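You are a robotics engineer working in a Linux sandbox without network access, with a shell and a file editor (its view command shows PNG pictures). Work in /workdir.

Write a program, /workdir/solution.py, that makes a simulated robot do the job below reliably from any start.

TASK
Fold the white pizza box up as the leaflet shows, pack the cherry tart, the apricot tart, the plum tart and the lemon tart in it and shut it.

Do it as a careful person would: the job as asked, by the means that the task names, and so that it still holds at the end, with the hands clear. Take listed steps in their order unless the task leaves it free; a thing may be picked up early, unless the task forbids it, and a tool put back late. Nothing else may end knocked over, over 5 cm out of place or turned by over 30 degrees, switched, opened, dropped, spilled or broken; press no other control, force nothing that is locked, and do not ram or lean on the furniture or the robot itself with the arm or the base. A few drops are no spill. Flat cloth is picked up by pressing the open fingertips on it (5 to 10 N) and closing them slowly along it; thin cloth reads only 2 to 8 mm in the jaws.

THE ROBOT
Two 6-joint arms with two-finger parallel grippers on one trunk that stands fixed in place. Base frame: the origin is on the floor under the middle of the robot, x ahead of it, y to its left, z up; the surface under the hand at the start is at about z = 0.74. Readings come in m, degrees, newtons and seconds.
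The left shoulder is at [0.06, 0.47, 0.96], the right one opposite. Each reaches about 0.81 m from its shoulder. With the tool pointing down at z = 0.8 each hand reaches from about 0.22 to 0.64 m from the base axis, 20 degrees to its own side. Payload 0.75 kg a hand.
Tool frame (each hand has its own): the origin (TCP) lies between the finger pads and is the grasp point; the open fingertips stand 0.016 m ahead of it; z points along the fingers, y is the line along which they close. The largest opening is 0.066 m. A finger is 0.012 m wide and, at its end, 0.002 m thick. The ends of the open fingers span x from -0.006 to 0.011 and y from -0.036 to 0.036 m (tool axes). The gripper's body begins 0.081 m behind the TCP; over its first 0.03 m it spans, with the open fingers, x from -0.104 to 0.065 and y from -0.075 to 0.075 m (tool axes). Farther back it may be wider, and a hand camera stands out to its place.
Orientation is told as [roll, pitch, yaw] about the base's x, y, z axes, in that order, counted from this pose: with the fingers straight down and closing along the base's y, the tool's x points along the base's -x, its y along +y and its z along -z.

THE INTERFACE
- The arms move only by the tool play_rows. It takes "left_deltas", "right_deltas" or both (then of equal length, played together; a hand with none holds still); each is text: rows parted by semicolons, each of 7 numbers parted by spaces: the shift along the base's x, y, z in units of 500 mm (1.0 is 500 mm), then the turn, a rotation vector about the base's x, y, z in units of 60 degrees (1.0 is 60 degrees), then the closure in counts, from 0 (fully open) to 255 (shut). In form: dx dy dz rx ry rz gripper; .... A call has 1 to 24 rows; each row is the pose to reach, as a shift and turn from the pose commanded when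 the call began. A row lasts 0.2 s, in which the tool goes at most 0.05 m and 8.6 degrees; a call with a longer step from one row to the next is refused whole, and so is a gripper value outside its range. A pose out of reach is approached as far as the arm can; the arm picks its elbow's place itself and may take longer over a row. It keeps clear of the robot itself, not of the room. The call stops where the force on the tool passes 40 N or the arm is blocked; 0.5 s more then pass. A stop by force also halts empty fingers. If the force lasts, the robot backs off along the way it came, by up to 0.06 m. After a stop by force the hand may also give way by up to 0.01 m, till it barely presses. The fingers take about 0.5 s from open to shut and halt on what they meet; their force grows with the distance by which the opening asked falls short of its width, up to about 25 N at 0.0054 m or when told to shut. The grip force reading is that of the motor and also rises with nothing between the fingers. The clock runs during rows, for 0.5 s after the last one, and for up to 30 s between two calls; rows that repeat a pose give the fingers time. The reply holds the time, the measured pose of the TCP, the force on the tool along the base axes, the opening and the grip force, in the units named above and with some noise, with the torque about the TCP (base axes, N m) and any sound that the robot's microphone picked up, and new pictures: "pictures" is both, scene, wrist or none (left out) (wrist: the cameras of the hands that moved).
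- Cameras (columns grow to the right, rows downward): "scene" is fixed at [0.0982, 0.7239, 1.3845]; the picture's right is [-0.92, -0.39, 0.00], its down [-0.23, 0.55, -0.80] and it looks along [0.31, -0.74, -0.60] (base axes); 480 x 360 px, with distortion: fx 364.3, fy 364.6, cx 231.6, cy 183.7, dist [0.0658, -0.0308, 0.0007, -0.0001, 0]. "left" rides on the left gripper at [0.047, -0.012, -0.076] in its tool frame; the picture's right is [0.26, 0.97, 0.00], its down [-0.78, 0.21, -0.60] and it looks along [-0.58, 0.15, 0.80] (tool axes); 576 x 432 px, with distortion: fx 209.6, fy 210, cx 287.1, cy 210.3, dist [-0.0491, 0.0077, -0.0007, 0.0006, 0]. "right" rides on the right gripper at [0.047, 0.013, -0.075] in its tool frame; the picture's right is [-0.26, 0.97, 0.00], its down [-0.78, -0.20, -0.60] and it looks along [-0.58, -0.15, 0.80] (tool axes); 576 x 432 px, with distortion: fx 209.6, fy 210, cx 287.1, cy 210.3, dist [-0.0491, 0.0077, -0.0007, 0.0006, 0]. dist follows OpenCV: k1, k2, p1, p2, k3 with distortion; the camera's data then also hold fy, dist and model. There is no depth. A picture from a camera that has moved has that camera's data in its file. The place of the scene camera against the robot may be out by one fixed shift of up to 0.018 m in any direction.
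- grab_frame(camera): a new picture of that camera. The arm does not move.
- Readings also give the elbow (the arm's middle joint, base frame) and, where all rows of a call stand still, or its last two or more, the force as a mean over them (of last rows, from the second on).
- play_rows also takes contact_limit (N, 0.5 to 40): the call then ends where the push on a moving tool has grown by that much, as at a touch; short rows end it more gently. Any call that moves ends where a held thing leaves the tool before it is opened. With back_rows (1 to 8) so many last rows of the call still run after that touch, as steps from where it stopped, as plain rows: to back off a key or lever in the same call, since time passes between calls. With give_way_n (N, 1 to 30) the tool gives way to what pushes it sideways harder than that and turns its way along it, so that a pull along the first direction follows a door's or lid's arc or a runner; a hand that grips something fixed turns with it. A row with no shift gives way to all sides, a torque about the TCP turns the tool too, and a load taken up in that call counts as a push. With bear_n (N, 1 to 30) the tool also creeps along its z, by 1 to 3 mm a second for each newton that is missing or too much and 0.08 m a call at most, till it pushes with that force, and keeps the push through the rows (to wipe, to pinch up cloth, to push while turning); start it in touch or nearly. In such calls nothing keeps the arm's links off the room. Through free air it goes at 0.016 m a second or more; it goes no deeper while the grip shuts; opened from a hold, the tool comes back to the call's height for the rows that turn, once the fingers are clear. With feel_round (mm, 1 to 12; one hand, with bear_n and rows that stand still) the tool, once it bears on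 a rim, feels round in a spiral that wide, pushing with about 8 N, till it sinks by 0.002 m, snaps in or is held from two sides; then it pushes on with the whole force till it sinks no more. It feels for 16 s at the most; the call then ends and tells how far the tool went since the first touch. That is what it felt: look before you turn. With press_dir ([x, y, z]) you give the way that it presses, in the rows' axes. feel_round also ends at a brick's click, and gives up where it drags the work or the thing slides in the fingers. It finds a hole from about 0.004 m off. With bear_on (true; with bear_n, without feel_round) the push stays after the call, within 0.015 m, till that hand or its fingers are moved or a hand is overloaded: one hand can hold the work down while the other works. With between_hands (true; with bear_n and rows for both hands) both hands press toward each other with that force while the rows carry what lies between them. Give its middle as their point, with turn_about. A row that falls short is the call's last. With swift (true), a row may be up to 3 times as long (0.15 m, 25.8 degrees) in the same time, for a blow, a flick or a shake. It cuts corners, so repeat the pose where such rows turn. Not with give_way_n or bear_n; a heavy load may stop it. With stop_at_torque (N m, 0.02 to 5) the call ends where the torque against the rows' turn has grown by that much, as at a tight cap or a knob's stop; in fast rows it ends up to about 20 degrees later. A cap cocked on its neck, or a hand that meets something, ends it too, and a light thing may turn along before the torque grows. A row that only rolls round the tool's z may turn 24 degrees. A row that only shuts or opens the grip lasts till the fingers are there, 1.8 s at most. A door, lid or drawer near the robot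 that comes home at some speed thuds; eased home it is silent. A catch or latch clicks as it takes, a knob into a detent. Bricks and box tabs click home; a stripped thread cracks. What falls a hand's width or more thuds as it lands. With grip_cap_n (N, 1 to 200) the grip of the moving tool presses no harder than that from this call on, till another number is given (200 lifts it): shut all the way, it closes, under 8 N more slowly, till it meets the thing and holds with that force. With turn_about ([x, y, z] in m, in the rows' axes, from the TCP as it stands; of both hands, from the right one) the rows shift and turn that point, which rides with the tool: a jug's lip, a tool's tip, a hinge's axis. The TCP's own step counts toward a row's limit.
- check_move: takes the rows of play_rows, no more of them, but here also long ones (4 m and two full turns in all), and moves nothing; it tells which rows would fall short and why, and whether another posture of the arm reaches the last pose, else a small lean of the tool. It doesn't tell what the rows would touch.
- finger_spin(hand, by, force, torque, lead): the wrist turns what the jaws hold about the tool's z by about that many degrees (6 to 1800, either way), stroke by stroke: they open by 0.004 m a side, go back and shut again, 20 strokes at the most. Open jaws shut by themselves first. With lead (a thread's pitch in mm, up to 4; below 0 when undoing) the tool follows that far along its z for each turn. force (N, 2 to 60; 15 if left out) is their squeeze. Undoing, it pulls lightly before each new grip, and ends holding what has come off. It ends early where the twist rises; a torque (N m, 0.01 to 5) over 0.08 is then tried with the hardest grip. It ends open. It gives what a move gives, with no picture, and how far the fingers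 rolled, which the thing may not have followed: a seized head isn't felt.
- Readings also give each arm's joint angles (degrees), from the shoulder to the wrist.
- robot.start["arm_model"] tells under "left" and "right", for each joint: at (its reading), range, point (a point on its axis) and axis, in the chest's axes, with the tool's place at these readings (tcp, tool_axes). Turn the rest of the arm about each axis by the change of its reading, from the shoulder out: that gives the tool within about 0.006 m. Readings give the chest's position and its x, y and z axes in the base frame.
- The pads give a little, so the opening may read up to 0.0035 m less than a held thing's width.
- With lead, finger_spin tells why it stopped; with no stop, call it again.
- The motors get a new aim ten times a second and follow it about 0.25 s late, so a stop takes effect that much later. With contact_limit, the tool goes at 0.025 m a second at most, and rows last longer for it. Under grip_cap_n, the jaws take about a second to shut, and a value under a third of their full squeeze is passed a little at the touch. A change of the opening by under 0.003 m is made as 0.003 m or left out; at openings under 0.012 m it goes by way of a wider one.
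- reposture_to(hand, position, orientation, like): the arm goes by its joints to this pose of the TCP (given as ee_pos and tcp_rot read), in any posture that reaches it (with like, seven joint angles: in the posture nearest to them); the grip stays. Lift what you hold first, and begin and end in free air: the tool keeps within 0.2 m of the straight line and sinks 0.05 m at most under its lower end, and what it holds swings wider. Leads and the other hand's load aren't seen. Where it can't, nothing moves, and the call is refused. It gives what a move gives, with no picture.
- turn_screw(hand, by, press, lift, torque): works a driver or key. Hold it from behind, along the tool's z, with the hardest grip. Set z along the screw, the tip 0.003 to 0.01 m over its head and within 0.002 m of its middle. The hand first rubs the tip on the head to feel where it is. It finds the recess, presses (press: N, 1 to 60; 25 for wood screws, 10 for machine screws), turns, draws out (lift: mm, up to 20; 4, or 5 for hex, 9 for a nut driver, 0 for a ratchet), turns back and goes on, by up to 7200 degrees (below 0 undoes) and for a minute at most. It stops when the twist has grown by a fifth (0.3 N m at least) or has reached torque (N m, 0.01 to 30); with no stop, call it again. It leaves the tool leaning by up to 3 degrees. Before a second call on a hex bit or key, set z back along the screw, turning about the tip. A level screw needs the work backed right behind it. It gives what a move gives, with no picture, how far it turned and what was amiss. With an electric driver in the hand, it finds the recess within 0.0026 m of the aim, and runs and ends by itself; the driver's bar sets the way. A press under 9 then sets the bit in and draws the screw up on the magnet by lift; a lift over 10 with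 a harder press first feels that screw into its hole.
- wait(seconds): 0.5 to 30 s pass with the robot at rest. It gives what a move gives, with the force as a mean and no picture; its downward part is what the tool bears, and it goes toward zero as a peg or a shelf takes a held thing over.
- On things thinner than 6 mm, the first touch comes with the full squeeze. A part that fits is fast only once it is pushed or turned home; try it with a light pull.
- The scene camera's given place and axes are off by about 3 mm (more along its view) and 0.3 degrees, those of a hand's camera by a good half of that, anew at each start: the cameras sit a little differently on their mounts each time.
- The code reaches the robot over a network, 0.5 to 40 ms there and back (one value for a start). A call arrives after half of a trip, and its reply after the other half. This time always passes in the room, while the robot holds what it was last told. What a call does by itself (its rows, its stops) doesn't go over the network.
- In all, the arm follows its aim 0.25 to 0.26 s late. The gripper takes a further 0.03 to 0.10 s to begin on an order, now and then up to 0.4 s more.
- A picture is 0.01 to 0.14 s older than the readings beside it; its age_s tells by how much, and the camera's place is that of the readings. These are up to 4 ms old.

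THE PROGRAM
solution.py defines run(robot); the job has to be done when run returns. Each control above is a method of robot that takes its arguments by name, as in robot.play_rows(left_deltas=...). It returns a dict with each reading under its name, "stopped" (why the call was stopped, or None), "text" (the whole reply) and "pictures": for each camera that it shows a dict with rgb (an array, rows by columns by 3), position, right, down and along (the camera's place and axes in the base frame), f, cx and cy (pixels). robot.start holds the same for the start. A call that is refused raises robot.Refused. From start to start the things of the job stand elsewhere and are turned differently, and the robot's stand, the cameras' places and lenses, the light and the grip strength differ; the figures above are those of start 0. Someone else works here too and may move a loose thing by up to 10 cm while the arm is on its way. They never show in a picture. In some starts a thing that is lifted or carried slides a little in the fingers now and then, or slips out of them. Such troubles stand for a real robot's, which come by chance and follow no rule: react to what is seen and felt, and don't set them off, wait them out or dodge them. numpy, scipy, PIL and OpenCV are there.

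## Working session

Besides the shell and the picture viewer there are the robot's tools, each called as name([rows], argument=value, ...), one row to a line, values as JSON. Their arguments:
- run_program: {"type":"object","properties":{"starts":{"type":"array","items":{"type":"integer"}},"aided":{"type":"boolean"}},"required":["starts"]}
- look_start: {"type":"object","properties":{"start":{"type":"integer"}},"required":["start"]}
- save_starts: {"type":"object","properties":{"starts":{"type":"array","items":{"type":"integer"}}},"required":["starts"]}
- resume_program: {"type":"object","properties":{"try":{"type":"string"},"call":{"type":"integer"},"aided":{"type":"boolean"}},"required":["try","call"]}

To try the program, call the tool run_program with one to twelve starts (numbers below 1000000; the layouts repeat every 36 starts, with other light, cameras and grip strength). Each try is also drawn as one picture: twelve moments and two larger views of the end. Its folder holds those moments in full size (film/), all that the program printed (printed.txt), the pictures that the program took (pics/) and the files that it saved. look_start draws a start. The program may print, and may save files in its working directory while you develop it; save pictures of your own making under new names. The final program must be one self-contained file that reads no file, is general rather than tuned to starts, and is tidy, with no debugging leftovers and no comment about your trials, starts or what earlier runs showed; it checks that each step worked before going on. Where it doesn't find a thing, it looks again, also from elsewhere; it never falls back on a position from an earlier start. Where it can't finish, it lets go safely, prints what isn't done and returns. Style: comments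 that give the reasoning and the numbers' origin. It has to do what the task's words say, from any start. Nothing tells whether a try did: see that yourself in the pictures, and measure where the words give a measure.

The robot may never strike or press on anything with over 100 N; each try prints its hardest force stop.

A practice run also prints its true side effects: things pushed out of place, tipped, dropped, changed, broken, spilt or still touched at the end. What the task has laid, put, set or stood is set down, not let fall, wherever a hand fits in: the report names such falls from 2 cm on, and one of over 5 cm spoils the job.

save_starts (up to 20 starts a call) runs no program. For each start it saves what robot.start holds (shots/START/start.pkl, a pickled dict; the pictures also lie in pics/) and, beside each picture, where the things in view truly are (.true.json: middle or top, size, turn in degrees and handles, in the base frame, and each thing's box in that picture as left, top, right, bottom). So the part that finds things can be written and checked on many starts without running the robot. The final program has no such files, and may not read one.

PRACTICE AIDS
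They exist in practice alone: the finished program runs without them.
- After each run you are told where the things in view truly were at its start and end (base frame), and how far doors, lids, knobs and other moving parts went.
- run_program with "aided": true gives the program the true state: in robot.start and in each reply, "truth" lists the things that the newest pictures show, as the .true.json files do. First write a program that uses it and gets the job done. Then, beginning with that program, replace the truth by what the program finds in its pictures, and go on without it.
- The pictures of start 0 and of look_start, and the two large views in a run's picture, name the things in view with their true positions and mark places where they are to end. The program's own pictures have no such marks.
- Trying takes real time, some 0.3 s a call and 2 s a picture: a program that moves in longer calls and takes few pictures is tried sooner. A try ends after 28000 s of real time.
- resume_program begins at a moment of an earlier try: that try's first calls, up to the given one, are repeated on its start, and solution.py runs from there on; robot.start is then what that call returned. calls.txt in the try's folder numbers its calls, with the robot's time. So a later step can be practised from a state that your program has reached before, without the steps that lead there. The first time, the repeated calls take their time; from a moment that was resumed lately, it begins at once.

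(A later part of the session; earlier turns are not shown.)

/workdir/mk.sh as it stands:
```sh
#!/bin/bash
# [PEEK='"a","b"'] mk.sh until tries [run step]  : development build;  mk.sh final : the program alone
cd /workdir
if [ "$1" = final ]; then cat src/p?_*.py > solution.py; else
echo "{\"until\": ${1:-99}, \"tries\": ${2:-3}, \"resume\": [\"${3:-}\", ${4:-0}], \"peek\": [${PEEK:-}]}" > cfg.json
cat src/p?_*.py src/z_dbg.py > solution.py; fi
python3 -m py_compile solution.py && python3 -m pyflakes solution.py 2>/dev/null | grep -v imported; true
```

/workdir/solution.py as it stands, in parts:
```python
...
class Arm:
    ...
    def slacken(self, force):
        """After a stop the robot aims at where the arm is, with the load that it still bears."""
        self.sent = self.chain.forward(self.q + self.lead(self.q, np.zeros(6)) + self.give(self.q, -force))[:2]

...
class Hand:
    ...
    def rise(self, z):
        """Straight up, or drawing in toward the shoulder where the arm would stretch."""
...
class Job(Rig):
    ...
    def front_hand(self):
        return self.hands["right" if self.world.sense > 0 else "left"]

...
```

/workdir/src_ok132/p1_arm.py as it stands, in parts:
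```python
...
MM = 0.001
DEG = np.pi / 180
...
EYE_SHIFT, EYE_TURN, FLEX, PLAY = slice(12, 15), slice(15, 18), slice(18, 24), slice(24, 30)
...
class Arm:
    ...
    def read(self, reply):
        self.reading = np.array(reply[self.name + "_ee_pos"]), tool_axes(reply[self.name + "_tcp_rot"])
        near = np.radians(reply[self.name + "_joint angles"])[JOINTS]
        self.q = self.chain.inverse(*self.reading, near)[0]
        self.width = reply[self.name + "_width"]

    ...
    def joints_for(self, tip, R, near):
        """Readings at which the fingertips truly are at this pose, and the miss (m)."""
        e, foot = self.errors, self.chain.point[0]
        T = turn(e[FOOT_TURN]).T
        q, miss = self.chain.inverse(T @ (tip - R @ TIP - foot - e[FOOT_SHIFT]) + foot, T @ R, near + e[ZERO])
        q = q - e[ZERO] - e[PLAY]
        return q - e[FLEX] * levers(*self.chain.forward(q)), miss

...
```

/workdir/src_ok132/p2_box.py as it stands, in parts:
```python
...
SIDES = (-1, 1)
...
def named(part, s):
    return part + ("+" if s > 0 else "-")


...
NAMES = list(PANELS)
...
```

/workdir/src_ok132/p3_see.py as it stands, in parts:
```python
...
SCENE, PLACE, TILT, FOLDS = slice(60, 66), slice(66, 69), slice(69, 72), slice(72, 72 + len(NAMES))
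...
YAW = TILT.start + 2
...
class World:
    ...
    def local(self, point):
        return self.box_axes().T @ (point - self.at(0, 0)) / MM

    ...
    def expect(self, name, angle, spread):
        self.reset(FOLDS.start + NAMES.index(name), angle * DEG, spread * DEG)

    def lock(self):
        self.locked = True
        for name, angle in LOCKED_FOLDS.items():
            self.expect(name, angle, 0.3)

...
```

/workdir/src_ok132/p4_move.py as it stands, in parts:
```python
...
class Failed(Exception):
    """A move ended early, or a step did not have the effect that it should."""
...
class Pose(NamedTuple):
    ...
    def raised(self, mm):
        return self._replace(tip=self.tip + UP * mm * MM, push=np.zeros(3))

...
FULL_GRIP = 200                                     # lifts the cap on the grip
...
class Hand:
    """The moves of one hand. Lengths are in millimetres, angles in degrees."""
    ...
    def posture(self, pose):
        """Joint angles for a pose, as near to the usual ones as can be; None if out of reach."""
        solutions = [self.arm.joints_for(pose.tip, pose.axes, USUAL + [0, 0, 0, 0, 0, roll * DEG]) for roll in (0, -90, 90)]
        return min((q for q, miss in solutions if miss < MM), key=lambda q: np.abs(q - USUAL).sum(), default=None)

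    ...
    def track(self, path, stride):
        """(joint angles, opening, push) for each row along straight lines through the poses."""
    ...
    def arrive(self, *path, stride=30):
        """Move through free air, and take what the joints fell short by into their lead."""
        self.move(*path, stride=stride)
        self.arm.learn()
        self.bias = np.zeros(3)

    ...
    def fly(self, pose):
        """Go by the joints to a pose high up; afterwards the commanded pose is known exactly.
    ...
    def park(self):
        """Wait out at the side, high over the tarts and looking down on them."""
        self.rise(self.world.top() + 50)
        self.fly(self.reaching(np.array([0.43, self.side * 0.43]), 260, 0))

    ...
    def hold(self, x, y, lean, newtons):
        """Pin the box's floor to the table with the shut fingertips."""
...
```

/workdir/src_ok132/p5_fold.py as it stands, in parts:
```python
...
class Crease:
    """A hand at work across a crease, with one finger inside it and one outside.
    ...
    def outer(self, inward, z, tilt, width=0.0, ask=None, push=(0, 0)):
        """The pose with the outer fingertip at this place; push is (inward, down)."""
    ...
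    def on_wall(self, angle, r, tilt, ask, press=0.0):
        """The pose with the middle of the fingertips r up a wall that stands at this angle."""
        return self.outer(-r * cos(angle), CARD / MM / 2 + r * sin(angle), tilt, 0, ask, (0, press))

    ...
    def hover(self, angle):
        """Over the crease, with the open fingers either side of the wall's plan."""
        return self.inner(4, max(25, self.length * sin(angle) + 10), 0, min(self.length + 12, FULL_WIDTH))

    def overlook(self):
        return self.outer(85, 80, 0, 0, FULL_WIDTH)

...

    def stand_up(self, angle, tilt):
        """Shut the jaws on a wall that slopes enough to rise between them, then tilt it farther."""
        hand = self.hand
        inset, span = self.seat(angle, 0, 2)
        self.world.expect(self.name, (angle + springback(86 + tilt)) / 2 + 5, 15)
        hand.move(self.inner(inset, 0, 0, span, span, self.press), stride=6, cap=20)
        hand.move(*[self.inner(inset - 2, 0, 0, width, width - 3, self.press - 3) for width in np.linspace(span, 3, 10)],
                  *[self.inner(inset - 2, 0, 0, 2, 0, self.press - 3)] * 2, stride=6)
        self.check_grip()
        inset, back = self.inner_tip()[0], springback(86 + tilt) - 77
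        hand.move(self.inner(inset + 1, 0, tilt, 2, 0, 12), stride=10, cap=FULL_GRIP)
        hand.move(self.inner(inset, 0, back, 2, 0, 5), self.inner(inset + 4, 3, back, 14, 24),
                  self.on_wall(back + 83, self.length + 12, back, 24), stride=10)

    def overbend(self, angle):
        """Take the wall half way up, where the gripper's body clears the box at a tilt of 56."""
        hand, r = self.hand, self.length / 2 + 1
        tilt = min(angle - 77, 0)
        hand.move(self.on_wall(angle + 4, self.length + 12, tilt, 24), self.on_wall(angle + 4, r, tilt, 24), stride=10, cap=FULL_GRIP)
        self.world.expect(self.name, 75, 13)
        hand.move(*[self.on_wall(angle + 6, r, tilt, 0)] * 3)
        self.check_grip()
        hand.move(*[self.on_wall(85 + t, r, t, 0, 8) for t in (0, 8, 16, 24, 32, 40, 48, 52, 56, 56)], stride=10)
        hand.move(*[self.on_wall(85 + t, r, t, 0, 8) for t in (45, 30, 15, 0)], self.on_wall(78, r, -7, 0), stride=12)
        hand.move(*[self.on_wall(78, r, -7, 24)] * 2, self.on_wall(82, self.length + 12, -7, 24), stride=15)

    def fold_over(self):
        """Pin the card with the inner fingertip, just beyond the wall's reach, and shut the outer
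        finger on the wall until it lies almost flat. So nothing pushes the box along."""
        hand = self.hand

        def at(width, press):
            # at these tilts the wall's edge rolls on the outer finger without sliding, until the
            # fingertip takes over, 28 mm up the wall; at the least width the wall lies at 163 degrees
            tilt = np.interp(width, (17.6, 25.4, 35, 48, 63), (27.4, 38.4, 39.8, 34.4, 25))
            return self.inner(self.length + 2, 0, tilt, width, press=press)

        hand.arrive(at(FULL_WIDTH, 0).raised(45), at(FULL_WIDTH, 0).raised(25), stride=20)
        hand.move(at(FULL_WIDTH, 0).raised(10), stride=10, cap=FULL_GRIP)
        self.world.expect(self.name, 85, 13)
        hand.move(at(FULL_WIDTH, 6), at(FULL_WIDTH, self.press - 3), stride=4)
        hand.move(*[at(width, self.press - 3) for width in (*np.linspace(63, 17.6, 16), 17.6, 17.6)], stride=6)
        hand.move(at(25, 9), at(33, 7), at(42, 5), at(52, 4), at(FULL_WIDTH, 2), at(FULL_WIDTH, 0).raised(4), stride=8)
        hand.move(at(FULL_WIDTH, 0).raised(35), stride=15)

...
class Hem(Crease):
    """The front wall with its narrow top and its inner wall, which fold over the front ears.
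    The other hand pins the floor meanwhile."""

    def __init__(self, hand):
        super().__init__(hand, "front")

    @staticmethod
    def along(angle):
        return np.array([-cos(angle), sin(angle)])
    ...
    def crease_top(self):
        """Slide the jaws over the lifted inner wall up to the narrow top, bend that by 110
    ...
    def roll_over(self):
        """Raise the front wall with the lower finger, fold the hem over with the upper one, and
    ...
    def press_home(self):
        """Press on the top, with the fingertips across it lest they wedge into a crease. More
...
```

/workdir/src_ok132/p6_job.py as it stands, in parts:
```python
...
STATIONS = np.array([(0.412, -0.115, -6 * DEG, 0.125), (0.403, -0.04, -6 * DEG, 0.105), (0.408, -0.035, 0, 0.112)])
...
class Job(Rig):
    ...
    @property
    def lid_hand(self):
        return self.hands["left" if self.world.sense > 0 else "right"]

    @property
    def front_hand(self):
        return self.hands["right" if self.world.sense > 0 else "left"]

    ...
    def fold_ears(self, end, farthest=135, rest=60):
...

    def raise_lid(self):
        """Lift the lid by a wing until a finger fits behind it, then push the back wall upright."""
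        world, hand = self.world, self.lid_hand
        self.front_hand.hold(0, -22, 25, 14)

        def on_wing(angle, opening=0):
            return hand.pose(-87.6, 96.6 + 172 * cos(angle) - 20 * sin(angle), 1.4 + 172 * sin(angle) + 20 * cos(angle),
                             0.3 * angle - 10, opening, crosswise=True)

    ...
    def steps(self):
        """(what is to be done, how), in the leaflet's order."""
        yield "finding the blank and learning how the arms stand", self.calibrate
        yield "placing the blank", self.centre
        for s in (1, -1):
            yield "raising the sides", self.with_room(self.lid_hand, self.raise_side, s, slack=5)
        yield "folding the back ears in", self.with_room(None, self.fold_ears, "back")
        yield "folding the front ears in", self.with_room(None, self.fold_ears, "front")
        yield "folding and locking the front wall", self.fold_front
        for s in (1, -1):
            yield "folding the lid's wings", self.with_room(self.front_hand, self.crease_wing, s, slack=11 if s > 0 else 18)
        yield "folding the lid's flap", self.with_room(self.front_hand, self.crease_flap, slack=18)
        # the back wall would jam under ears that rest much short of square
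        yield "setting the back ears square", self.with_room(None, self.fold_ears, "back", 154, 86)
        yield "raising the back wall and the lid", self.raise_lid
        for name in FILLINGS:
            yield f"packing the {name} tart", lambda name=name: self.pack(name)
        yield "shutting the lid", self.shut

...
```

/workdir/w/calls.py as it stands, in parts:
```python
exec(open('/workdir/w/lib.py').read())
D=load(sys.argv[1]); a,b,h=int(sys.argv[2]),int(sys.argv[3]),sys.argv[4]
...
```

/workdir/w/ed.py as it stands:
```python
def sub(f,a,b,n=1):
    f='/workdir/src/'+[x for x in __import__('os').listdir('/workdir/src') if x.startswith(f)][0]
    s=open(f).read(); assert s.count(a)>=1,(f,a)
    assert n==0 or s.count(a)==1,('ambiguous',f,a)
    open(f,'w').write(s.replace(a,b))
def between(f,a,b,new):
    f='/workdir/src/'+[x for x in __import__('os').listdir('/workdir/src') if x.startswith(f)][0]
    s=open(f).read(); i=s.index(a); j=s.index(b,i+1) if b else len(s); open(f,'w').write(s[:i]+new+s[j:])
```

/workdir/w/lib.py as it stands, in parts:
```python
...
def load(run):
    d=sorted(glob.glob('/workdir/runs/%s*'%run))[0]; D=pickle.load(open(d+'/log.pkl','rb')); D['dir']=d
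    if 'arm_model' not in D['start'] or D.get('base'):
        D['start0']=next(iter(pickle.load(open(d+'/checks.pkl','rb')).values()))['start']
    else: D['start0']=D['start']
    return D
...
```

```bash
cd /workdir; cat w/scan.py; cat w/lib.py; cat src/p1_arm.py | sed -n 1,192p
```

```text
import glob,pickle,os,sys
import numpy as np
# light copies of the logs, without pictures
os.makedirs('/workdir/w/lite',exist_ok=True)
def lite(pat):
    out={}
    for f in sorted(glob.glob('/workdir/runs/%s*/log.pkl'%pat)):
        n=f.split('/')[-2]; g='/workdir/w/lite/'+n+'.pkl'
        if not os.path.exists(g):
            D=pickle.load(open(f,'rb')); L=[]
            for e in D['log']:
                r={k:v for k,v in e['rep'].items() if k not in('pictures','text')}
                st=e.get('state'); L.append(dict(name=e['name'],args=e['args'],rep=r,tag=e['tag'],state=st and {k:v for k,v in st.items() if k!='P'}))
            pickle.dump(dict(log=L,base=D.get('base',0),start={k:v for k,v in D['start'].items() if k!='pictures'}),open(g,'wb'))
        out[n]=pickle.load(open(g,'rb'))
    return out
def hand_of(e): return 'left' if 'left_deltas' in e['args'] else 'right'
import glob,pickle,json,time,sys
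src=''.join(open(f).read() for f in sorted(glob.glob('/workdir/src/p[1-6]_*.py')))
exec(compile(src,'parts','exec'))
np.set_printoptions(precision=2, suppress=True, linewidth=200)
def shot(s):
    S=pickle.load(open(f'/workdir/shots/{s}/start.pkl','rb')); T={}
    for f in glob.glob(f'/workdir/shots/{s}/pics/*.true.json'):
        for t in json.load(open(f))['things']: T[t['name']]=t
    return S,T
def load(run):
    d=sorted(glob.glob('/workdir/runs/%s*'%run))[0]; D=pickle.load(open(d+'/log.pkl','rb')); D['dir']=d
    if 'arm_model' not in D['start'] or D.get('base'):
        D['start0']=next(iter(pickle.load(open(d+'/checks.pkl','rb')).values()))['start']
    else: D['start0']=D['start']
    return D
def world_at(D,n):
    """World with the state that was logged at absolute call n, and arms as last read."""
    L=D['log']; i=n-D.get('base',0)-1
    W=World(D['start0']); st=L[i]['state']; W.x[:]=st["x"]; W.calibrated=True
    if st['P'] is not None: W.P=st['P'].astype(float); W.P=(W.P+W.P.T)/2+1e-12*np.eye(len(W.P))
    rep=next((e['rep'] for e in L[i::-1] if 'left_ee_pos' in e['rep']),D['start'])
    for h,a in W.arms.items(): a.read(rep)
    return W
def views_at(D,W,*ns):
    return [W.view(k,p) for n in ns for k,p in D['log'][n-D.get('base',0)-1]['rep']['pictures'].items()]
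def draw(W,v,sc=2,frames=None):
    im=(255*(np.clip(v.rgb,0,255)/255)**0.75).astype(np.uint8)[:,:,::-1]; im=cv2.resize(im,None,fx=sc,fy=sc,interpolation=cv2.INTER_CUBIC)
    m=W.marks_in(v,frames or W.frames(),np.ones(len(MARK_PANEL),bool))
    for p,c,b,s in zip(m['pixels'],m['clear'],m['band'],m['sure']):
        cv2.circle(im,tuple(np.round((p+0.5)*sc-0.5).astype(int)),1,(0,255,0) if c else (0,128,255) if b else (255,0,255) if s else (255,128,0),-1)
    return im
"""Fold a pizza box from its flat blank, pack four tarts in it and shut it.

The arms are soft and truly stand some millimetres from where they are read. So their errors are
learnt from the card's edges in the pictures, together with the place of the box and the angle of
each fold. Every step is checked by sight, by the opening of the jaws or by sound. After one that
has failed the hands let go, the box is looked for anew, and the step goes on from what is seen.
"""

import re
from functools import partial
from typing import NamedTuple

import cv2
import numpy as np
from scipy.ndimage import gaussian_filter1d, map_coordinates
from scipy.spatial.transform import Rotation

MM = 0.001
DEG = np.pi / 180
UP = np.array([0.0, 0.0, 1.0])
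HANDS = ("left", "right")
TABLE = 0.74                            # height of the work surface
DOWNWARD = np.diag([-1.0, 1.0, -1.0])   # tool axes at roll = pitch = yaw = 0
JOINTS = [0, 1, 3, 4, 5, 6]             # the third of the seven readings is a dummy


def sin(degrees):
    return np.sin(degrees * DEG)


def cos(degrees):
    return np.cos(degrees * DEG)


def unit(v):
    return np.asarray(v, float) / np.linalg.norm(v)


def skew(v):
    return np.array([[0, -v[2], v[1]], [v[2], 0, -v[0]], [-v[1], v[0], 0]])


def turn(v):
    """Rotation matrix of a rotation vector."""
    angle = np.sqrt(v[0] ** 2 + v[1] ** 2 + v[2] ** 2)
    k = skew(v) / max(angle, 1e-12)
    return np.eye(3) + np.sin(angle) * k + (1 - np.cos(angle)) * k @ k


def turn_of(R):
    return Rotation.from_matrix(R).as_rotvec()


def tool_axes(reading):
    return Rotation.from_euler("xyz", reading, degrees=True).as_matrix() @ DOWNWARD


class Chain:
    """Kinematics of one arm; joint angles are in radians."""

    def __init__(self, model, chest):
        self.axis = [unit(model["axis"][j]) for j in JOINTS]
        self.point = [np.add(model["point"][j], chest) for j in JOINTS]
        self.zero = np.radians(model["at"])[JOINTS]
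        self.limits = np.radians(model["range"])[JOINTS]
        self.tcp = np.add(model["tcp"], chest)
        self.tool = Rotation.from_matrix(np.transpose(model["tool_axes"])).as_matrix()

    def forward(self, q):
        """TCP, tool axes, and each joint's axis and place."""
        R, t, axes, points = np.eye(3), np.zeros(3), [], []
        for axis, point, angle in zip(self.axis, self.point, q - self.zero):
            axes.append(R @ axis)
            points.append(R @ point + t)
            R = R @ turn(axis * angle)
            t = points[-1] - R @ point
        return R @ self.tcp + t, R @ self.tool, np.array(axes), np.array(points)

    def inverse(self, p, R, q):
        """Joint angles near q for a pose, and by how much they miss it (m)."""
        q = np.array(q, float)
        for _ in range(40):
            p1, R1, axes, points = self.forward(q)
            error = np.r_[p - p1, 0.2 * turn_of(R @ R1.T)]
            if np.abs(error).max() < 2e-6:
                break
            J = np.vstack([np.cross(axes, p1 - points).T, 0.2 * axes.T])
            step = np.linalg.solve(J.T @ J + 1e-6 * np.eye(6), J.T @ error)
            q = np.clip(q + step / max(1.0, np.abs(step).max() / 0.3), *self.limits.T)
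        return q, np.linalg.norm(error)


TIP = np.array([4.5, 0.0, 16.0]) * MM   # middle of the fingertips in the tool frame
FULL_WIDTH = 66                         # mm
SOFTNESS = np.array([0.3, 0.27, 0.16, 0.7, 0.5, 1.0]) * DEG     # of the joints, per N m; measured

# What is learnt about each arm from the pictures, with the spread expected beforehand:
# joint zero errors, shift and turn of its foot, shift and turn of its camera on the hand,
# flex of the joints under the hand's weight (per metre of lever), and what is left over at
# the joints in the present posture.
ZERO, FOOT_SHIFT, FOOT_TURN = slice(0, 6), slice(6, 9), slice(9, 12)
EYE_SHIFT, EYE_TURN, FLEX, PLAY = slice(12, 15), slice(15, 18), slice(18, 24), slice(24, 30)
JOINT_PLAY = 0.3 * DEG
ARM_SPREAD = np.r_[np.array([1, 1, 1, 2.5, 2, 3.5]) * DEG, [5 * MM] * 3, [0.5 * DEG] * 3,
                   [1.8 * MM] * 3, [0.2 * DEG] * 3, np.array([0.01, 2, 2, 8, 5, 0.01]) * DEG, [JOINT_PLAY] * 6]


def levers(p, R, axes, points):
    """Lever of the hand's weight (0.12 m behind the TCP) about each joint."""
    return np.einsum("ij,ij->i", np.cross(p - 0.12 * R[:, 2] - points, -UP), axes)


class Arm:
    """One arm: its readings, and the map between them and the true pose of the hand."""

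    def __init__(self, name, start, errors):
        self.name = name
        self.chain = Chain(start["arm_model"][name], start["chest position"])
        self.errors = errors            # view into the estimator's state
        self.read(start)
        self.goal = self.q.copy()       # joint angles last aimed at
        self.sent = self.chain.forward(self.q)[:2]      # pose last commanded
        self.way = np.zeros(6)          # direction in which each joint last turned
        self.trim = np.zeros((2, 6))    # learnt extra lead per direction and joint
        self.opening = FULL_WIDTH       # opening last asked for (mm)
        self.push = np.zeros(3)         # force last asked of the fingertips

    def read(self, reply):
        self.reading = np.array(reply[self.name + "_ee_pos"]), tool_axes(reply[self.name + "_tcp_rot"])
        near = np.radians(reply[self.name + "_joint angles"])[JOINTS]
        self.q = self.chain.inverse(*self.reading, near)[0]
        self.width = reply[self.name + "_width"]

    def true_pose(self, q):
        """Like Chain.forward, with the learnt errors applied."""
        e, foot = self.errors, self.chain.point[0]
        p, R, axes, points = self.chain.forward(q + e[ZERO] + e[PLAY] + e[FLEX] * levers(*self.chain.forward(q)))
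        T = turn(e[FOOT_TURN])
        shift = foot + e[FOOT_SHIFT]
        return T @ (p - foot) + shift, T @ R, axes @ T.T, (points - foot) @ T.T + shift

    def tip_pose(self, q=None):
        p, R = self.true_pose(self.q if q is None else q)[:2]
        return p + R @ TIP, R

    def joints_for(self, tip, R, near):
        """Readings at which the fingertips truly are at this pose, and the miss (m)."""
        e, foot = self.errors, self.chain.point[0]
        T = turn(e[FOOT_TURN]).T
        q, miss = self.chain.inverse(T @ (tip - R @ TIP - foot - e[FOOT_SHIFT]) + foot, T @ R, near + e[ZERO])
        q = q - e[ZERO] - e[PLAY]
        return q - e[FLEX] * levers(*self.chain.forward(q)), miss

    def lead(self, q, way):
        """How far the command must lie beyond q for the joints to arrive at q.

        A soft joint sags under the hand's weight and trails by its friction, which at the
        shoulder grows with the load. The figures are measured, in degrees.
        """
        lever = levers(*self.chain.forward(q))
        sag = np.array([0, 3.05, 1.1, 6, 2, 0]) * lever
        friction = np.array([0.18, 0.5 + 1.4 * abs(lever[1]), 0.45, 0.2, 0.2, 0.2])
        trim = self.trim.mean(0) + way * (self.trim[1] - self.trim[0]) / 2
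        return (way * friction - sag) * DEG + trim

    def give(self, q, push):
        """How far the joints give way when the fingertips push with this force."""
        p, R, axes, points = self.chain.forward(q)
        return SOFTNESS * (np.cross(axes, p + R @ TIP - points) @ push)

    def command(self, goal, opening, push, gliding):
        """Make this the arm's aim; return the place, axes and opening to command for it."""
        q = goal + self.give(goal, push)
        turned = np.where(np.abs(goal - self.goal) > 0.05 * DEG, goal - self.goal,
                          q - self.goal - self.give(self.goal, self.push))
        self.way = np.clip(self.way + turned / (0.1 * DEG), -1, 1)
        self.goal, self.opening, self.push = goal, opening, push
        return *self.chain.forward(q + self.lead(q, self.way * gliding))[:2], opening

    def learn(self):
        """At rest in free air: take what the joints fell short by into their lead."""
        short = np.clip(self.goal - self.q, -0.6 * DEG, 0.6 * DEG)
        self.trim += 0.7 * short * np.array([1 - self.way, 1 + self.way]) / 2
        self.goal = self.q.copy()

    def slacken(self, force):
        """After a stop the robot aims at where the arm is, with the load that it still bears."""
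        self.sent = self.chain.forward(self.q + self.lead(self.q, np.zeros(6)) + self.give(self.q, -force))[:2]

    def halt(self, force):
        self.slacken(force)
        self.goal, self.push = self.q.copy(), -force
```

```bash
cd /workdir; cat > w/audit.py <<'EOF'
exec(open('/workdir/w/lib.py').read())
import traceback, collections
# audit.py : reach margins of the folding primitives at the ends of the stations' tolerances (kinematics only)
states=[]
for d in sorted(glob.glob('/workdir/runs/13[23]_*')+glob.glob('/workdir/runs/129_*')):
    C=pickle.load(open(d+'/checks.pkl','rb')); k=max(C); states.append((d,C[k]['start'],C[min(k,4)]['x'],C[k]['edge']))
class R: Refused=KeyError
class Fake(Job):
    def move(s,paths,stride=30,cap=None):
        for hand,path in paths.items():
            rows=hand.track(path,max(stride,20))
            q=np.array([r[0] for r in rows])/DEG
            s.low=np.minimum(s.low,[q[:,2].min(),np.abs(q[:,4]).min(),np.minimum(q-hand.arm.chain.limits[:,0]/DEG,hand.arm.chain.limits[:,1]/DEG-q).min()])
            a=hand.arm; a.q=a.goal=rows[-1][0].copy(); a.opening=rows[-1][1]; a.width=(a.opening or s.held)*MM; a.push=rows[-1][2]
    def observe(s,*a,**k): return []
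    def views(s,*a): return []
def rep(self,pose):
    q=self.posture(pose)
    if q is None: raise Failed('fly')
    self.arm.q=self.arm.goal=q
Hand.reposture=rep; Crease.check_grip=lambda s:None
def make(st,station,dx,dy,dyaw,edge):
    d,start,x,_=st; r=R(); r.start=start; J=Fake(r); W=J.world; W.x[:]=x; W.x[FOLDS]=0; J.edge=edge
    W.P[FOLDS,FOLDS]=np.eye(len(NAMES))*1e-6
    X,Y,yaw,clear=STATIONS[station]; s=W.sense
    W.x[PLACE][:2]=max(X,edge+clear)+dx*MM,Y*s+dy*MM; W.x[YAW]=yaw*s+np.round(W.x[YAW]/np.pi)*np.pi+dyaw*DEG
    for a in W.arms.values(): a.errors[PLAY]=0
    J.low=np.ones(3)*999; J.held=2.8
    return J
def crease(name,along,hand,what):
    def f(J):
        c=Crease(getattr(J,hand),name,along); c.hand.fly(c.overlook().raised(30)); c.hand.arrive(c.overlook()); c.hand.arrive(c.hover(90))
        if what[0]=='bite': J.held=c.length-4
        if what[0]!='look': getattr(c,what[0])(*what[1:])
    return f
JOBS={}
for name,along,hand,station,slack in (('side+',-78,'front_hand',0,5),('side-',-70,'front_hand',0,5),('wing+',260,'lid_hand',2,11),('wing-',260,'lid_hand',2,18),('flap',0,'lid_hand',2,18),('inner',0,'front_hand',1,12)):
    ws=[('look',),('bite',0,52),('bite',25,52),('stand_up',30,48),('stand_up',57,48),('overbend',58),('overbend',65),('overbend',73),('fold_over',)]
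    if name.startswith('side'): ws=ws[:-1]
    if name=='flap': ws=ws[:3]+[('stand_up',30,10),('stand_up',47,10)]
    if name=='inner': ws=ws[:1]+[('bite',0,41)]
    for w in ws: JOBS[name,w]=(station,slack,crease(name,along,hand,w))
def setf(J,**k):
    for n,a in k.items():
        for m in NAMES:
            if m.rstrip('+-').replace(' ','_')==n: J.world.x[FOLDS][NAMES.index(m)]=a*DEG
def ears(end,far):
    def f(J):
        setf(J,side=78 if far<150 else 89.5); J.hands['left'].park(); J.hands['right'].park(); J.low[:]=999
        J.world.doubt=lambda n:0
        def ob(*a,**k):
            J.nobs=getattr(J,'nobs',0)+1
            if J.nobs>1: J.world.x[FOLDS][NAMES.index(named(end+' ear',SIDES[J.nobs-2]))]=90*DEG
        J.observe=ob; J.fold_ears(end,far,86)
    return f
JOBS['back ears',135]=(1,12,ears('back',141)); JOBS['front ears',135]=(1,12,ears('front',141)); JOBS['back ears',154]=(2,12,ears('back',160))
def hem(J):
    h=Hem(J.front_hand); setf(J,inner=12); J.lid_hand.park(); J.low[:]=999; J.lid_hand.hold(0,30,-30,20); h.hand.fly(h.outer(-110,110,0,30)); h.crease_top(); h.hand.fly(h.outer(-100,115,-10,30)); J.held=9; h.roll_over(); h.lock(); h.press_home()
JOBS['hem',0]=(1,12,hem)
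def lid(J):
    J.hands['left'].park(); J.hands['right'].park(); J.low[:]=999; J.world.doubt=lambda n:0; J.raise_lid()
JOBS['raise_lid',0]=(2,12,lid)
def shut(J):
    J.hands['left'].park(); J.hands['right'].park(); J.low[:]=999; J.world.doubt=lambda n:0; setf(J,back=36,lid=7,wing=88,flap=48); J.lid_is_down=lambda:True
    J.views=lambda *a:[]; J.shut()
JOBS['shut',0]=(2,14,shut)
def sprung(J):
    J.hands['left'].park(); J.hands['right'].park(); J.low[:]=999; J.world.doubt=lambda n:0; setf(J,back=52,lid=45,wing=88,flap=48); J.lid_is_down=lambda:True; J.lid_creased=True; J.shut()
JOBS['sprung',0]=(2,14,sprung)
rng=np.random.default_rng(0); N=int(sys.argv[1]); pick=sys.argv[2:] 
for key,(station,slack,f) in JOBS.items():
    if pick and not any(p in str(key) for p in pick): continue
    lows=[];fails=[]
    for i in range(N):
        st=states[rng.integers(len(states))]; edge=rng.choice([0.2,0.3]); k=1.5
        dx,dy,dyaw=rng.choice([-1,1],3)*[k*slack,k*slack+6,k*slack/4+2]
        J=make(st,station,dx,dy,dyaw,edge)
        try: f(J); lows.append(J.low)
        except Failed as e: fails.append('%s(%.0f,%.0f,%.0f e%.1f)'%('' if 'reach' in str(e) else str(e)[:14],dx,dy*J.world.sense,dyaw*J.world.sense,edge))
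    L=np.array(lows) if lows else np.zeros((1,3))
    print(key,'fail %d/%d'%(len(fails),N),'elbow min %.0f med %.0f | wrist min %.0f med %.0f | limit %.0f'%(L[:,0].min(),np.median(L[:,0]),L[:,1].min(),np.median(L[:,1]),L[:,2].min()),' '.join(sorted(set(fails))[:4]),flush=True)
EOF
time python3 w/audit.py 24
```

```text
('side+', ('look',)) fail 0/24 elbow min 50 med 63 | wrist min 54 med 58 | limit 16 
('side+', ('bite', 0, 52)) fail 0/24 elbow min 47 med 63 | wrist min 24 med 30 | limit 9 
('side+', ('bite', 25, 52)) fail 0/24 elbow min 48 med 62 | wrist min 23 med 29 | limit 9 
('side+', ('stand_up', 30, 48)) fail 0/24 elbow min 47 med 62 | wrist min 23 med 28 | limit 11 
('side+', ('stand_up', 57, 48)) fail 0/24 elbow min 50 med 63 | wrist min 26 med 28 | limit 14 
('side+', ('overbend', 58)) fail 11/24 elbow min 26 med 38 | wrist min 25 med 32 | limit 2 (-8,-14,4 e0.3) (-8,14,4 e0.3) (8,-14,4 e0.2) (8,14,-4 e0.3)
('side+', ('overbend', 65)) fail 2/24 elbow min 29 med 48 | wrist min 25 med 31 | limit 5 (8,14,4 e0.3)
('side+', ('overbend', 73)) fail 0/24 elbow min 49 med 60 | wrist min 23 med 28 | limit 13 
('side-', ('look',)) fail 0/24 elbow min 86 med 93 | wrist min 43 med 48 | limit 37 
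('side-', ('bite', 0, 52)) fail 0/24 elbow min 66 med 78 | wrist min 32 med 36 | limit 11 
('side-', ('bite', 25, 52)) fail 0/24 elbow min 69 med 77 | wrist min 32 med 37 | limit 12 
('side-', ('stand_up', 30, 48)) fail 0/24 elbow min 66 med 75 | wrist min 34 med 38 | limit 10 
('side-', ('stand_up', 57, 48)) fail 0/24 elbow min 66 med 74 | wrist min 35 med 39 | limit 11 
('side-', ('overbend', 58)) fail 0/24 elbow min 50 med 68 | wrist min 27 med 33 | limit 2 
('side-', ('overbend', 65)) fail 0/24 elbow min 50 med 62 | wrist min 32 med 35 | limit 2 
('side-', ('overbend', 73)) fail 0/24 elbow min 50 med 63 | wrist min 33 med 39 | limit 2 
('wing+', ('look',)) fail 0/24 elbow min 43 med 71 | wrist min 50 med 57 | limit 12 
('wing+', ('bite', 0, 52)) fail 0/24 elbow min 39 med 68 | wrist min 15 med 22 | limit 5 
('wing+', ('bite', 25, 52)) fail 0/24 elbow min 42 med 72 | wrist min 16 med 23 | limit 6 
('wing+', ('stand_up', 30, 48)) fail 0/24 elbow min 45 med 77 | wrist min 15 med 24 | limit 10 
('wing+', ('stand_up', 57, 48)) fail 0/24 elbow min 40 med 68 | wrist min 16 med 21 | limit 9 
('wing+', ('overbend', 58)) fail 9/24 elbow min 26 med 47 | wrist min 20 med 28 | limit 2 (-16,-22,-6 e0.3) (16,-22,-6 e0.2) (16,-22,-6 e0.3) (16,22,-6 e0.2)
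('wing+', ('overbend', 65)) fail 7/24 elbow min 32 med 70 | wrist min 15 med 25 | limit 5 (16,-22,-6 e0.2) (16,-22,-6 e0.3)
('wing+', ('overbend', 73)) fail 0/24 elbow min 36 med 69 | wrist min 16 med 23 | limit 7 
('wing+', ('fold_over',)) fail 0/24 elbow min 43 med 76 | wrist min 15 med 22 | limit 12 
('wing-', ('look',)) fail 0/24 elbow min 77 med 105 | wrist min 37 med 42 | limit 33 
('wing-', ('bite', 0, 52)) fail 0/24 elbow min 46 med 82 | wrist min 23 med 32 | limit 1 
('wing-', ('bite', 25, 52)) fail 0/24 elbow min 46 med 70 | wrist min 26 med 34 | limit 1 
('wing-', ('stand_up', 30, 48)) fail 0/24 elbow min 43 med 79 | wrist min 26 med 35 | limit -0 
('wing-', ('stand_up', 57, 48)) fail 0/24 elbow min 47 med 90 | wrist min 25 med 32 | limit 1 
('wing-', ('overbend', 58)) fail 6/24 elbow min 49 med 70 | wrist min 15 med 25 | limit 2 (27,-33,-9 e0.2) (27,-33,-9 e0.3) (27,33,-9 e0.2)
('wing-', ('overbend', 65)) fail 4/24 elbow min 52 med 69 | wrist min 20 med 29 | limit 3 (27,-33,-9 e0.2) (27,-33,-9 e0.3) (27,33,-9 e0.2) (27,33,-9 e0.3)
('wing-', ('overbend', 73)) fail 2/24 elbow min 52 med 70 | wrist min 27 med 32 | limit 3 (27,-33,-9 e0.3) (27,33,-9 e0.2)
('wing-', ('fold_over',)) fail 0/24 elbow min 60 med 81 | wrist min 35 med 44 | limit 11 
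('flap', ('look',)) fail 0/24 elbow min 70 med 86 | wrist min 38 med 52 | limit 29 
('flap', ('bite', 0, 52)) fail 0/24 elbow min 59 med 75 | wrist min 25 med 41 | limit 7 
('flap', ('bite', 25, 52)) fail 0/24 elbow min 58 med 81 | wrist min 26 med 38 | limit 7 
('flap', ('stand_up', 30, 10)) fail 0/24 elbow min 72 med 100 | wrist min 19 med 34 | limit 25 
('flap', ('stand_up', 47, 10)) fail 0/24 elbow min 72 med 98 | wrist min 18 med 33 | limit 26 
('inner', ('look',)) fail 0/24 elbow min 65 med 76 | wrist min 46 med 50 | limit 26 
('inner', ('bite', 0, 41)) fail 0/24 elbow min 54 med 68 | wrist min 32 med 40 | limit 8 
('back ears', 135) fail 6/24 elbow min 49 med 55 | wrist min 19 med 23 | limit 9 (18,-24,-6 e0.2) (18,-24,-6 e0.3)
('front ears', 135) fail 0/24 elbow min 52 med 66 | wrist min 8 med 17 | limit 9 
('back ears', 154) fail 0/24 elbow min 31 med 58 | wrist min 15 med 27 | limit -0 
('hem', 0) fail 0/24 elbow min 50 med 63 | wrist min 19 med 29 | limit 6 
('raise_lid', 0) fail 0/24 elbow min 58 med 72 | wrist min 21 med 28 | limit 19 
('shut', 0) fail 0/24 elbow min 23 med 54 | wrist min 26 med 33 | limit 5 
('sprung', 0) fail 0/24 elbow min 46 med 70 | wrist min 25 med 31 | limit 16 
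real	1m11.210s
user	1m10.904s
sys	0m0.110s
```

```bash
cd /workdir; python3 - <<'EOF'
exec(open('w/ed.py').read())
sub('p5','''        """Take the wall half way up, where the gripper's body clears the box at a tilt of 56."""
        hand, r = self.hand, self.length / 2 + 1
        tilt = min(angle - 77, 0)
        hand.move(self.on_wall(angle + 4, self.length + 12, tilt, 24), self.on_wall(angle + 4, r, tilt, 24), stride=10, cap=FULL_GRIP)
        self.world.expect(self.name, 75, 13)
        hand.move(*[self.on_wall(angle + 6, r, tilt, 0)] * 3)
''','''        """Take the wall half way up, where the gripper's body clears the box at a tilt of 56.
        Outward the hand tilts by only 7 degrees; at the far walls the arm can't reach much more."""
        hand, r = self.hand, self.length / 2 + 1
        hand.move(self.on_wall(angle + 2, self.length + 12, -7, 26), self.on_wall(angle + 2, r, -7, 26), stride=10, cap=FULL_GRIP)
        self.world.expect(self.name, 75, 13)
        hand.move(*[self.on_wall((angle + 78) / 2, r, -7, 0)] * 3)
''')
EOF
grep -h "measure/observe" runs/13[23]_*/out.txt runs/129_*/out.txt | grep -oE "(side|wing)[+-]=[0-9]+" | awk -F= '$2>=58 && $2<74{print $1, int($2/2)*2}' | sort | uniq -c | awk '{printf "%s:%s x%s  ", $2,$3,$1}'; echo
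sed -i 's/k=1.5$/k=1.5; slack=float(os.environ.get("SLACK",slack))/; s/^import traceback, collections/import traceback, collections, os/' w/audit.py
SLACK=7 python3 w/audit.py 40 overbend ears shut | cut -c1-170
```

```text
side+:58 x1  side+:60 x1  side+:66 x2  side+:68 x32  side-:62 x1  side-:64 x2  side-:66 x26  side-:68 x4  side-:72 x1  wing+:60 x3  wing+:66 x13  wing+:68 x18  wing-:66 x2  wing-:68 x32  
('side+', ('overbend', 58)) fail 1/40 elbow min 24 med 52 | wrist min 23 med 28 | limit 2 (10,16,5 e0.3)
('side+', ('overbend', 65)) fail 0/40 elbow min 25 med 51 | wrist min 23 med 30 | limit 3 
('side+', ('overbend', 73)) fail 0/40 elbow min 38 med 58 | wrist min 24 med 30 | limit 9 
('side-', ('overbend', 58)) fail 0/40 elbow min 47 med 64 | wrist min 31 med 38 | limit 1 
('side-', ('overbend', 65)) fail 1/40 elbow min 47 med 63 | wrist min 31 med 37 | limit 1 (10,16,5 e0.3)
('side-', ('overbend', 73)) fail 1/40 elbow min 47 med 66 | wrist min 33 med 38 | limit 0 (10,16,5 e0.3)
('wing+', ('overbend', 58)) fail 0/40 elbow min 35 med 60 | wrist min 16 med 22 | limit 7 
('wing+', ('overbend', 65)) fail 0/40 elbow min 39 med 62 | wrist min 16 med 23 | limit 9 
('wing+', ('overbend', 73)) fail 0/40 elbow min 43 med 70 | wrist min 18 med 23 | limit 11 
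('wing-', ('overbend', 58)) fail 0/40 elbow min 50 med 69 | wrist min 28 med 31 | limit 2 
('wing-', ('overbend', 65)) fail 0/40 elbow min 50 med 68 | wrist min 27 med 32 | limit 2 
('wing-', ('overbend', 73)) fail 0/40 elbow min 52 med 76 | wrist min 28 med 32 | limit 3 
('back ears', 135) fail 6/40 elbow min 34 med 52 | wrist min 19 med 25 | limit 2 (10,-16,-5 e0.2) (10,-16,-5 e0.3) (10,16,-5 e0.3)
('front ears', 135) fail 0/40 elbow min 58 med 70 | wrist min 10 med 18 | limit 12 
('back ears', 154) fail 0/40 elbow min 43 med 65 | wrist min 14 med 22 | limit 6 
('shut', 0) fail 0/40 elbow min 44 med 57 | wrist min 28 med 34 | limit 16 
```

```bash
cd /workdir; SLACK=3.4 python3 w/audit.py 60 "'side+', ('overbend', 58" "'side-', ('overbend', 73" "back ears" | cut -c1-170; python3 - <<'EOF'
src=open('/workdir/w/audit.py').read().split("rng=np.random")[0]
import sys; sys.argv=['x']; exec(src)
print(np.degrees(make(states[0],0,0,0,0,0.3).hands['left'].arm.chain.limits).T)
_t=Hand.track
def tr(self,path,stride):
    try: return _t(self,path,stride)
    except Failed:
        q=self.arm.goal
        for p in path:
            q,miss=self.arm.joints_for(p.tip,p.axes,q)
            if miss>MM: break
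        print('   fail',self.name,[f.name+':%d'%f.lineno for f in traceback.extract_stack()[-5:-2]],self.world.local(p.tip),np.degrees(q).round(),round(miss/MM,1)); raise
Hand.track=tr
n=0
for key,pose in ((('back ears',135),(10,-16,-5,0.3)),(('side-',('overbend',73)),(10,16,5,0.3)),(('side+',('overbend',58)),(10,16,5,0.3))):
    n=0
    for st in states:
        J=make(st,JOBS[key][0],*pose)
        try: JOBS[key][2](J)
        except Failed as e: n+=1; print(key,st[0][-11:],e)
        if n>1: break
EOF
```

```text
('side+', ('overbend', 58)) fail 0/60 elbow min 34 med 53 | wrist min 25 med 29 | limit 7 
('side-', ('overbend', 73)) fail 0/60 elbow min 51 med 63 | wrist min 34 med 38 | limit 2 
('back ears', 135) fail 0/60 elbow min 33 med 51 | wrist min 20 med 27 | limit 1 
('back ears', 154) fail 0/60 elbow min 50 med 63 | wrist min 17 med 23 | limit 9 
[[-175. -104.    2. -175. -105. -175.]
 [ 175.   70.  178.  175.  126.  175.]]
   fail left ['fold_ears:1856', 'swing_ear:1397', 'move:967'] [119.07 128.82  77.5 ] [31. 70. 15. 29. 81. 18.] 19.7
('back ears', 135) 9_start1024 a pose is out of the left hand's reach
   fail left ['fold_ears:1856', 'swing_ear:1397', 'move:967'] [119.07 128.82  77.5 ] [30. 70.  2. 29. 89. 22.] 110.9
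('back ears', 135) 129_start49 a pose is out of the left hand's reach
   fail right ['f:34', 'overbend:1312', 'move:967'] [-72.07 -70.    17.13] [ 33.  70.  45.  27. 115. -56.] 2.8
('side-', ('overbend', 73)) 132_start72 a pose is out of the right hand's reach
   fail right ['f:34', 'overbend:1312', 'move:967'] [-72.07 -70.    17.13] [ 32.  70.  44.  28. 114. -59.] 4.1
('side-', ('overbend', 73)) 133_start81 a pose is out of the right hand's reach
   fail right ['f:34', 'overbend:1308', 'move:967'] [121.5  -78.    53.36] [ 30.  70.   3.   1. 110. -57.] 91.1
('side+', ('overbend', 58)) 132_start72 a pose is out of the right hand's reach
   fail right ['f:34', 'overbend:1308', 'move:967'] [121.5  -78.    53.36] [ 29.  70.   2.   2. 110. -60.] 92.7
('side+', ('overbend', 58)) 133_start81 a pose is out of the right hand's reach
```

```bash
cd /workdir; ./mk.sh 4 10 133_start87 2
```

```text
(no output)
```

resume_program(try="runs/133_start87", call=107, aided=true)

```text
start 87: the program ran to its end; ended at 387 s after 134 calls; force stops 0; side effects: none; picture: runs/134_start87/film.png
truly, at the start (base frame, m): white pizza box middle [0.462, 0.102, 0.741], turned 8.0 degrees; cherry tart middle [0.431, 0.541, 0.751], turned -93.0 degrees; white pizza box inside top [0.462, 0.104, 0.743], turned 8.0 degrees; apricot tart middle [0.498, -0.236, 0.751], turned -40.0 degrees; plum tart middle [0.614, 0.501, 0.751], turned 6.0 degrees; lemon tart middle [0.607, -0.351, 0.751], turned 52.0 degrees; white pizza box left front ear middle [0.364, -0.035, 0.741], turned to -0.0 degrees (shut 90.0, open 0.0); white pizza box left side middle [0.348, 0.086, 0.741], turned to 0.0 degrees (shut 90.0, open 0.0); white pizza box front wall middle [0.479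, -0.018, 0.741], turned to -0.0 degrees (shut 90.0, open 0.0); white pizza box wall top middle [0.482, -0.045, 0.741], turned to -0.0 degrees (shut 90.0, open 0.0); white pizza box inner wall middle [0.486, -0.071, 0.741], turned to 0.0 degrees (shut 90.0, open 0.0); white pizza box lid middle [0.43, 0.336, 0.741], turned to 0.0 degrees (shut 90.0, open 0.0); white pizza box back wall middle [0.446, 0.222, 0.741], turned to -0.0 degrees (shut 90.0, open 0.0); white pizza box left lid wing middle [0.325, 0.325, 0.741], turned to 0.0 degrees (shut 90.0, open 0.0); white pizza box right lid wing middle [0.534, 0.354, 0.741], turned to 0.0 degrees (shut 90.0, open 0.0); white pizza box lid flap middle [0.415, 0.446, 0.741], turned to 0.0 degrees (shut 90.0, open 0.0)
truly, at the end (base frame, m): white pizza box middle [0.428, -0.106, 0.742], turned -7.0 degrees; cherry tart middle [0.431, 0.541, 0.751], turned -93.0 degrees; white pizza box inside top [0.428, -0.105, 0.743], turned -7.0 degrees; apricot tart middle [0.516, -0.384, 0.751], turned -67.0 degrees; plum tart middle [0.614, 0.501, 0.751], turned 6.0 degrees; lemon tart middle [0.607, -0.351, 0.751], turned 52.0 degrees; white pizza box left front ear middle [0.318, -0.217, 0.765], turned to -1.1 degrees (shut 90.0, open 0.0); white pizza box left side middle [0.332, -0.095, 0.765], turned to 77.0 degrees (shut 90.0, open 0.0); white pizza box front wall middle [0.415, -0.226, 0.742], turned to 0.2 degrees (shut 90.0, open 0.0); white pizza box wall top middle [0.411, -0.253, 0.742], turned to 0.4 degrees (shut 90.0, open 0.0); white pizza box inner wall middle [0.408, -0.28, 0.742], turned to -0.0 degrees (shut 90.0, open 0.0); white pizza box left back ear middle [0.345, 0.024, 0.765], turned to -1.0 degrees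 (shut 90.0, open 0.0); white pizza box right front ear middle [0.511, -0.239, 0.765], turned to -0.9 degrees (shut 90.0, open 0.0); white pizza box right side middle [0.525, -0.117, 0.765], turned to 76.2 degrees (shut 90.0, open 0.0); white pizza box back wall middle [0.442, 0.014, 0.742], turned to -0.2 degrees (shut 90.0, open 0.0); white pizza box right back ear middle [0.539, 0.002, 0.765], turned to -1.0 degrees (shut 90.0, open 0.0)
truly, parts that move: white pizza box left front ear turns from 90 (shut) to 0 (open) degrees: -0 at the start, -8.8 to 0.3 on the way, -1.1 at the end; white pizza box left side turns from 90 (shut) to 0 (open) degrees: 0 at the start, 0 to 141.2 on the way, 77 at the end; white pizza box front wall turns from 90 (shut) to 0 (open) degrees: -0 at the start, -0.1 to 0.3 on the way, 0.2 at the end; white pizza box wall top turns from 90 (shut) to 0 (open) degrees: -0 at the start, -0 to 0.5 on the way, 0.4 at the end; white pizza box inner wall turns from 90 (shut) to 0 (open) degrees: 0 at the start, 0 to 0 on the way, -0 at the end; white pizza box lid turns from 90 (shut) to 0 (open) degrees: 0 at the start, 0 to 0.1 on the way, 0 at the end; white pizza box back wall turns from 90 (shut) to 0 (open) degrees: -0 at the start, -0.6 to 0.1 on the way, -0.2 at the end; white pizza box left lid wing turns from 90 (shut) to 0 (open) degrees: 0 at the start, 0 to 0.5 on the way, 0.5 at the end
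```

```bash
cd /workdir; cut -c1-150 runs/134_start87/out.txt; grep -v "measure/observe\|STOPPED" runs/133_start81/out.txt | cut -c1-150 | sed -n '/STEP 7/,/STEP 9/p' | head -50
```

```text
== STEP 2 raising the sides call 107 t147 real 0 level 0.0 0.0 
113   measure/observe rr q0.99 box 431 -109 -5.8 err 2.8 1.4 0.2 play 0.22
129   measure/observe rr q0.98 box 427 -107 -6.5 err 3.2 1.6 0.5 side+=19.5~1(19.1) play 0.26
145   measure/observe rr q0.98 box 427 -106 -6.6 err 3.3 1.8 0.4 side+=33.6~1(33.9) play 0.25
157   measure/observe rr q0.98 box 429 -104 -6.2 err 3.4 0.9 -0.2 side+=69.0~0(68.7) play 0.29
167   measure/observe rr q0.99 box 431 -105 -6.1 err 4.2 1.3 -0.1 side+=76.9~0(76.8) play 0.35
== STEP 3 raising the sides call 168 t260 real 56 level 0.0 1.0 
173   drag/observe lr q1.00 box 429 -105 -6.1 err 1.9 0.7 -0.1 play 0.12
180   centre/drag slr q1.00 box 425 -112 -6.4 err 1.0 0.3 -0.4 play 0.11
180   centre/drag slr q1.00 box 425 -111 -6.4 err 1.3 0.9 -0.4 play 0.10
186   measure/observe rr q0.99 box 427 -111 -6.2 err 2.7 0.9 -0.2 play 0.22
202   measure/observe rr q0.99 box 430 -109 -6.2 err 3.5 1.6 -0.2 side-=22.2~1(23.2) play 0.24
218   measure/observe rr q0.98 box 432 -107 -6.3 err 2.7 1.6 -0.3 side-=37.1~1(38.4) play 0.29
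230   measure/observe rr q0.99 box 433 -105 -6.4 err 3.2 1.3 0.6 side-=67.7~0(68.5) play 0.25
240   measure/observe rr q0.96 box 433 -105 -6.3 err 4.5 0.8 0.7 side-=75.2~0(77.0) play 0.28
== STEP 4 folding the back ears in call 241 t387 real 124 level 0.0 1.1 
== STEP 7 folding the lid's wings call 397 t685 real 502 level 0.0 1.4 
402   drag/observe lr q0.98 box 409 -46 -5.7 err -7.9 2.0 0.3 play 0.32
409   centre/drag slr q0.95 box 409 -38 -3.3 err -7.8 1.9 -0.3 play 0.33
409   centre/drag slr q0.95 box 409 -38 -3.4 err -7.7 1.5 -0.4 play 0.33
409   centre/drag slr q0.95 box 409 -39 -3.4 err -7.7 1.1 -0.4 play 0.33
While folding the lid's wings: the box has slid from its station.
442   <module>/find_box_again slr q0.99 box 383 -36 -2.7 err -7.6 1.2 0.3 play 0.14
442   <module>/find_box_again slr q0.99 box 385 -35 -2.7 err -5.9 1.8 0.3 play 0.15
447   drag/observe lr q1.00 box 386 -35 -2.9 err -5.3 2.2 0.1 play 0.28
454   centre/drag slr q0.98 box 394 -36 -2.8 err -5.6 1.5 0.2 play 0.27
454   centre/drag slr q0.98 box 394 -36 -2.8 err -6.1 1.5 0.2 play 0.27
454   centre/drag slr q0.98 box 393 -36 -2.8 err -6.6 1.4 0.2 play 0.27
459   drag/observe lr q0.98 box 395 -35 -2.9 err -5.4 1.6 0.1 play 0.29
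466   centre/drag slr q0.98 box 401 -34 -2.3 err -4.9 1.9 -0.3 play 0.27
466   centre/drag slr q0.98 box 401 -34 -2.3 err -5.2 1.9 -0.3 play 0.27
466   centre/drag slr q0.98 box 400 -34 -2.3 err -5.5 1.9 -0.3 play 0.27
471   drag/observe lr q1.00 box 401 -34 -2.3 err -4.6 2.0 -0.3 play 0.21
While folding the lid's wings: stopped in row 5 (left hand): the force on the tool passed its limit at 46 N (the readings are from after the stop); th
487   <module>/find_box_again slr q0.98 box 401 -34 -2.0 err -5.1 2.2 -0.0 play 0.09
487   <module>/find_box_again slr q0.98 box 401 -34 -2.0 err -5.1 2.4 -0.0 play 0.08
492   drag/observe lr q1.00 box 402 -33 -2.2 err -4.4 2.5 -0.2 play 0.22
499   centre/drag slr q0.94 box 402 -34 -1.9 err -5.1 2.1 0.1 play 0.20
499   centre/drag slr q0.94 box 402 -34 -1.9 err -5.3 2.2 0.1 play 0.20
504   drag/observe lr q1.00 box 402 -34 -1.9 err -4.8 2.4 0.1 play 0.20
511   centre/drag slr q0.95 box 402 -34 -1.8 err -4.5 2.3 0.2 play 0.17
511   centre/drag slr q0.95 box 402 -34 -1.8 err -4.7 2.3 0.2 play 0.17
== STEP 8 folding the lid's wings call 567 t941 real 659 level -0.9 1.4 
== STEP 9 folding the lid's flap call 638 t1072 real 728 level 0.0 1.4 
```

```bash
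cd /workdir; cat > w/x8.py <<'EOF'

# experiment: go on from the logged state at call 162 of run 133_start87
_steps = Job.steps
def steps(self):
    D = pickle.load(open('/workdir/runs/133_start87/log.pkl', 'rb')); st = D['log'][161]['state']
    self.world.x[:] = st['x']; self.world.P = st['P'].astype(float); self.world.P = (self.world.P + self.world.P.T) / 2
    for h, hand in self.hands.items():
        hand.level = st['level'][h]; hand.arm.read(PROXY._r.start); hand.arm.goal = hand.arm.q.copy(); hand.arm.slacken(np.zeros(3))
    self.front_hand.rise(110)
    return _steps(self)
Job.steps = steps
EOF
./mk.sh 3 10 133_start87 2; cat w/x8.py >> solution.py; sed -n 160,164p runs/133_start87/calls.txt | cut -c1-100
```

```text
160 248.6 s grab_frame
161 250.4 s play_rows
162 250.4 s grab_frame
163 253.8 s play_rows
164 255.3 s play_rows
```

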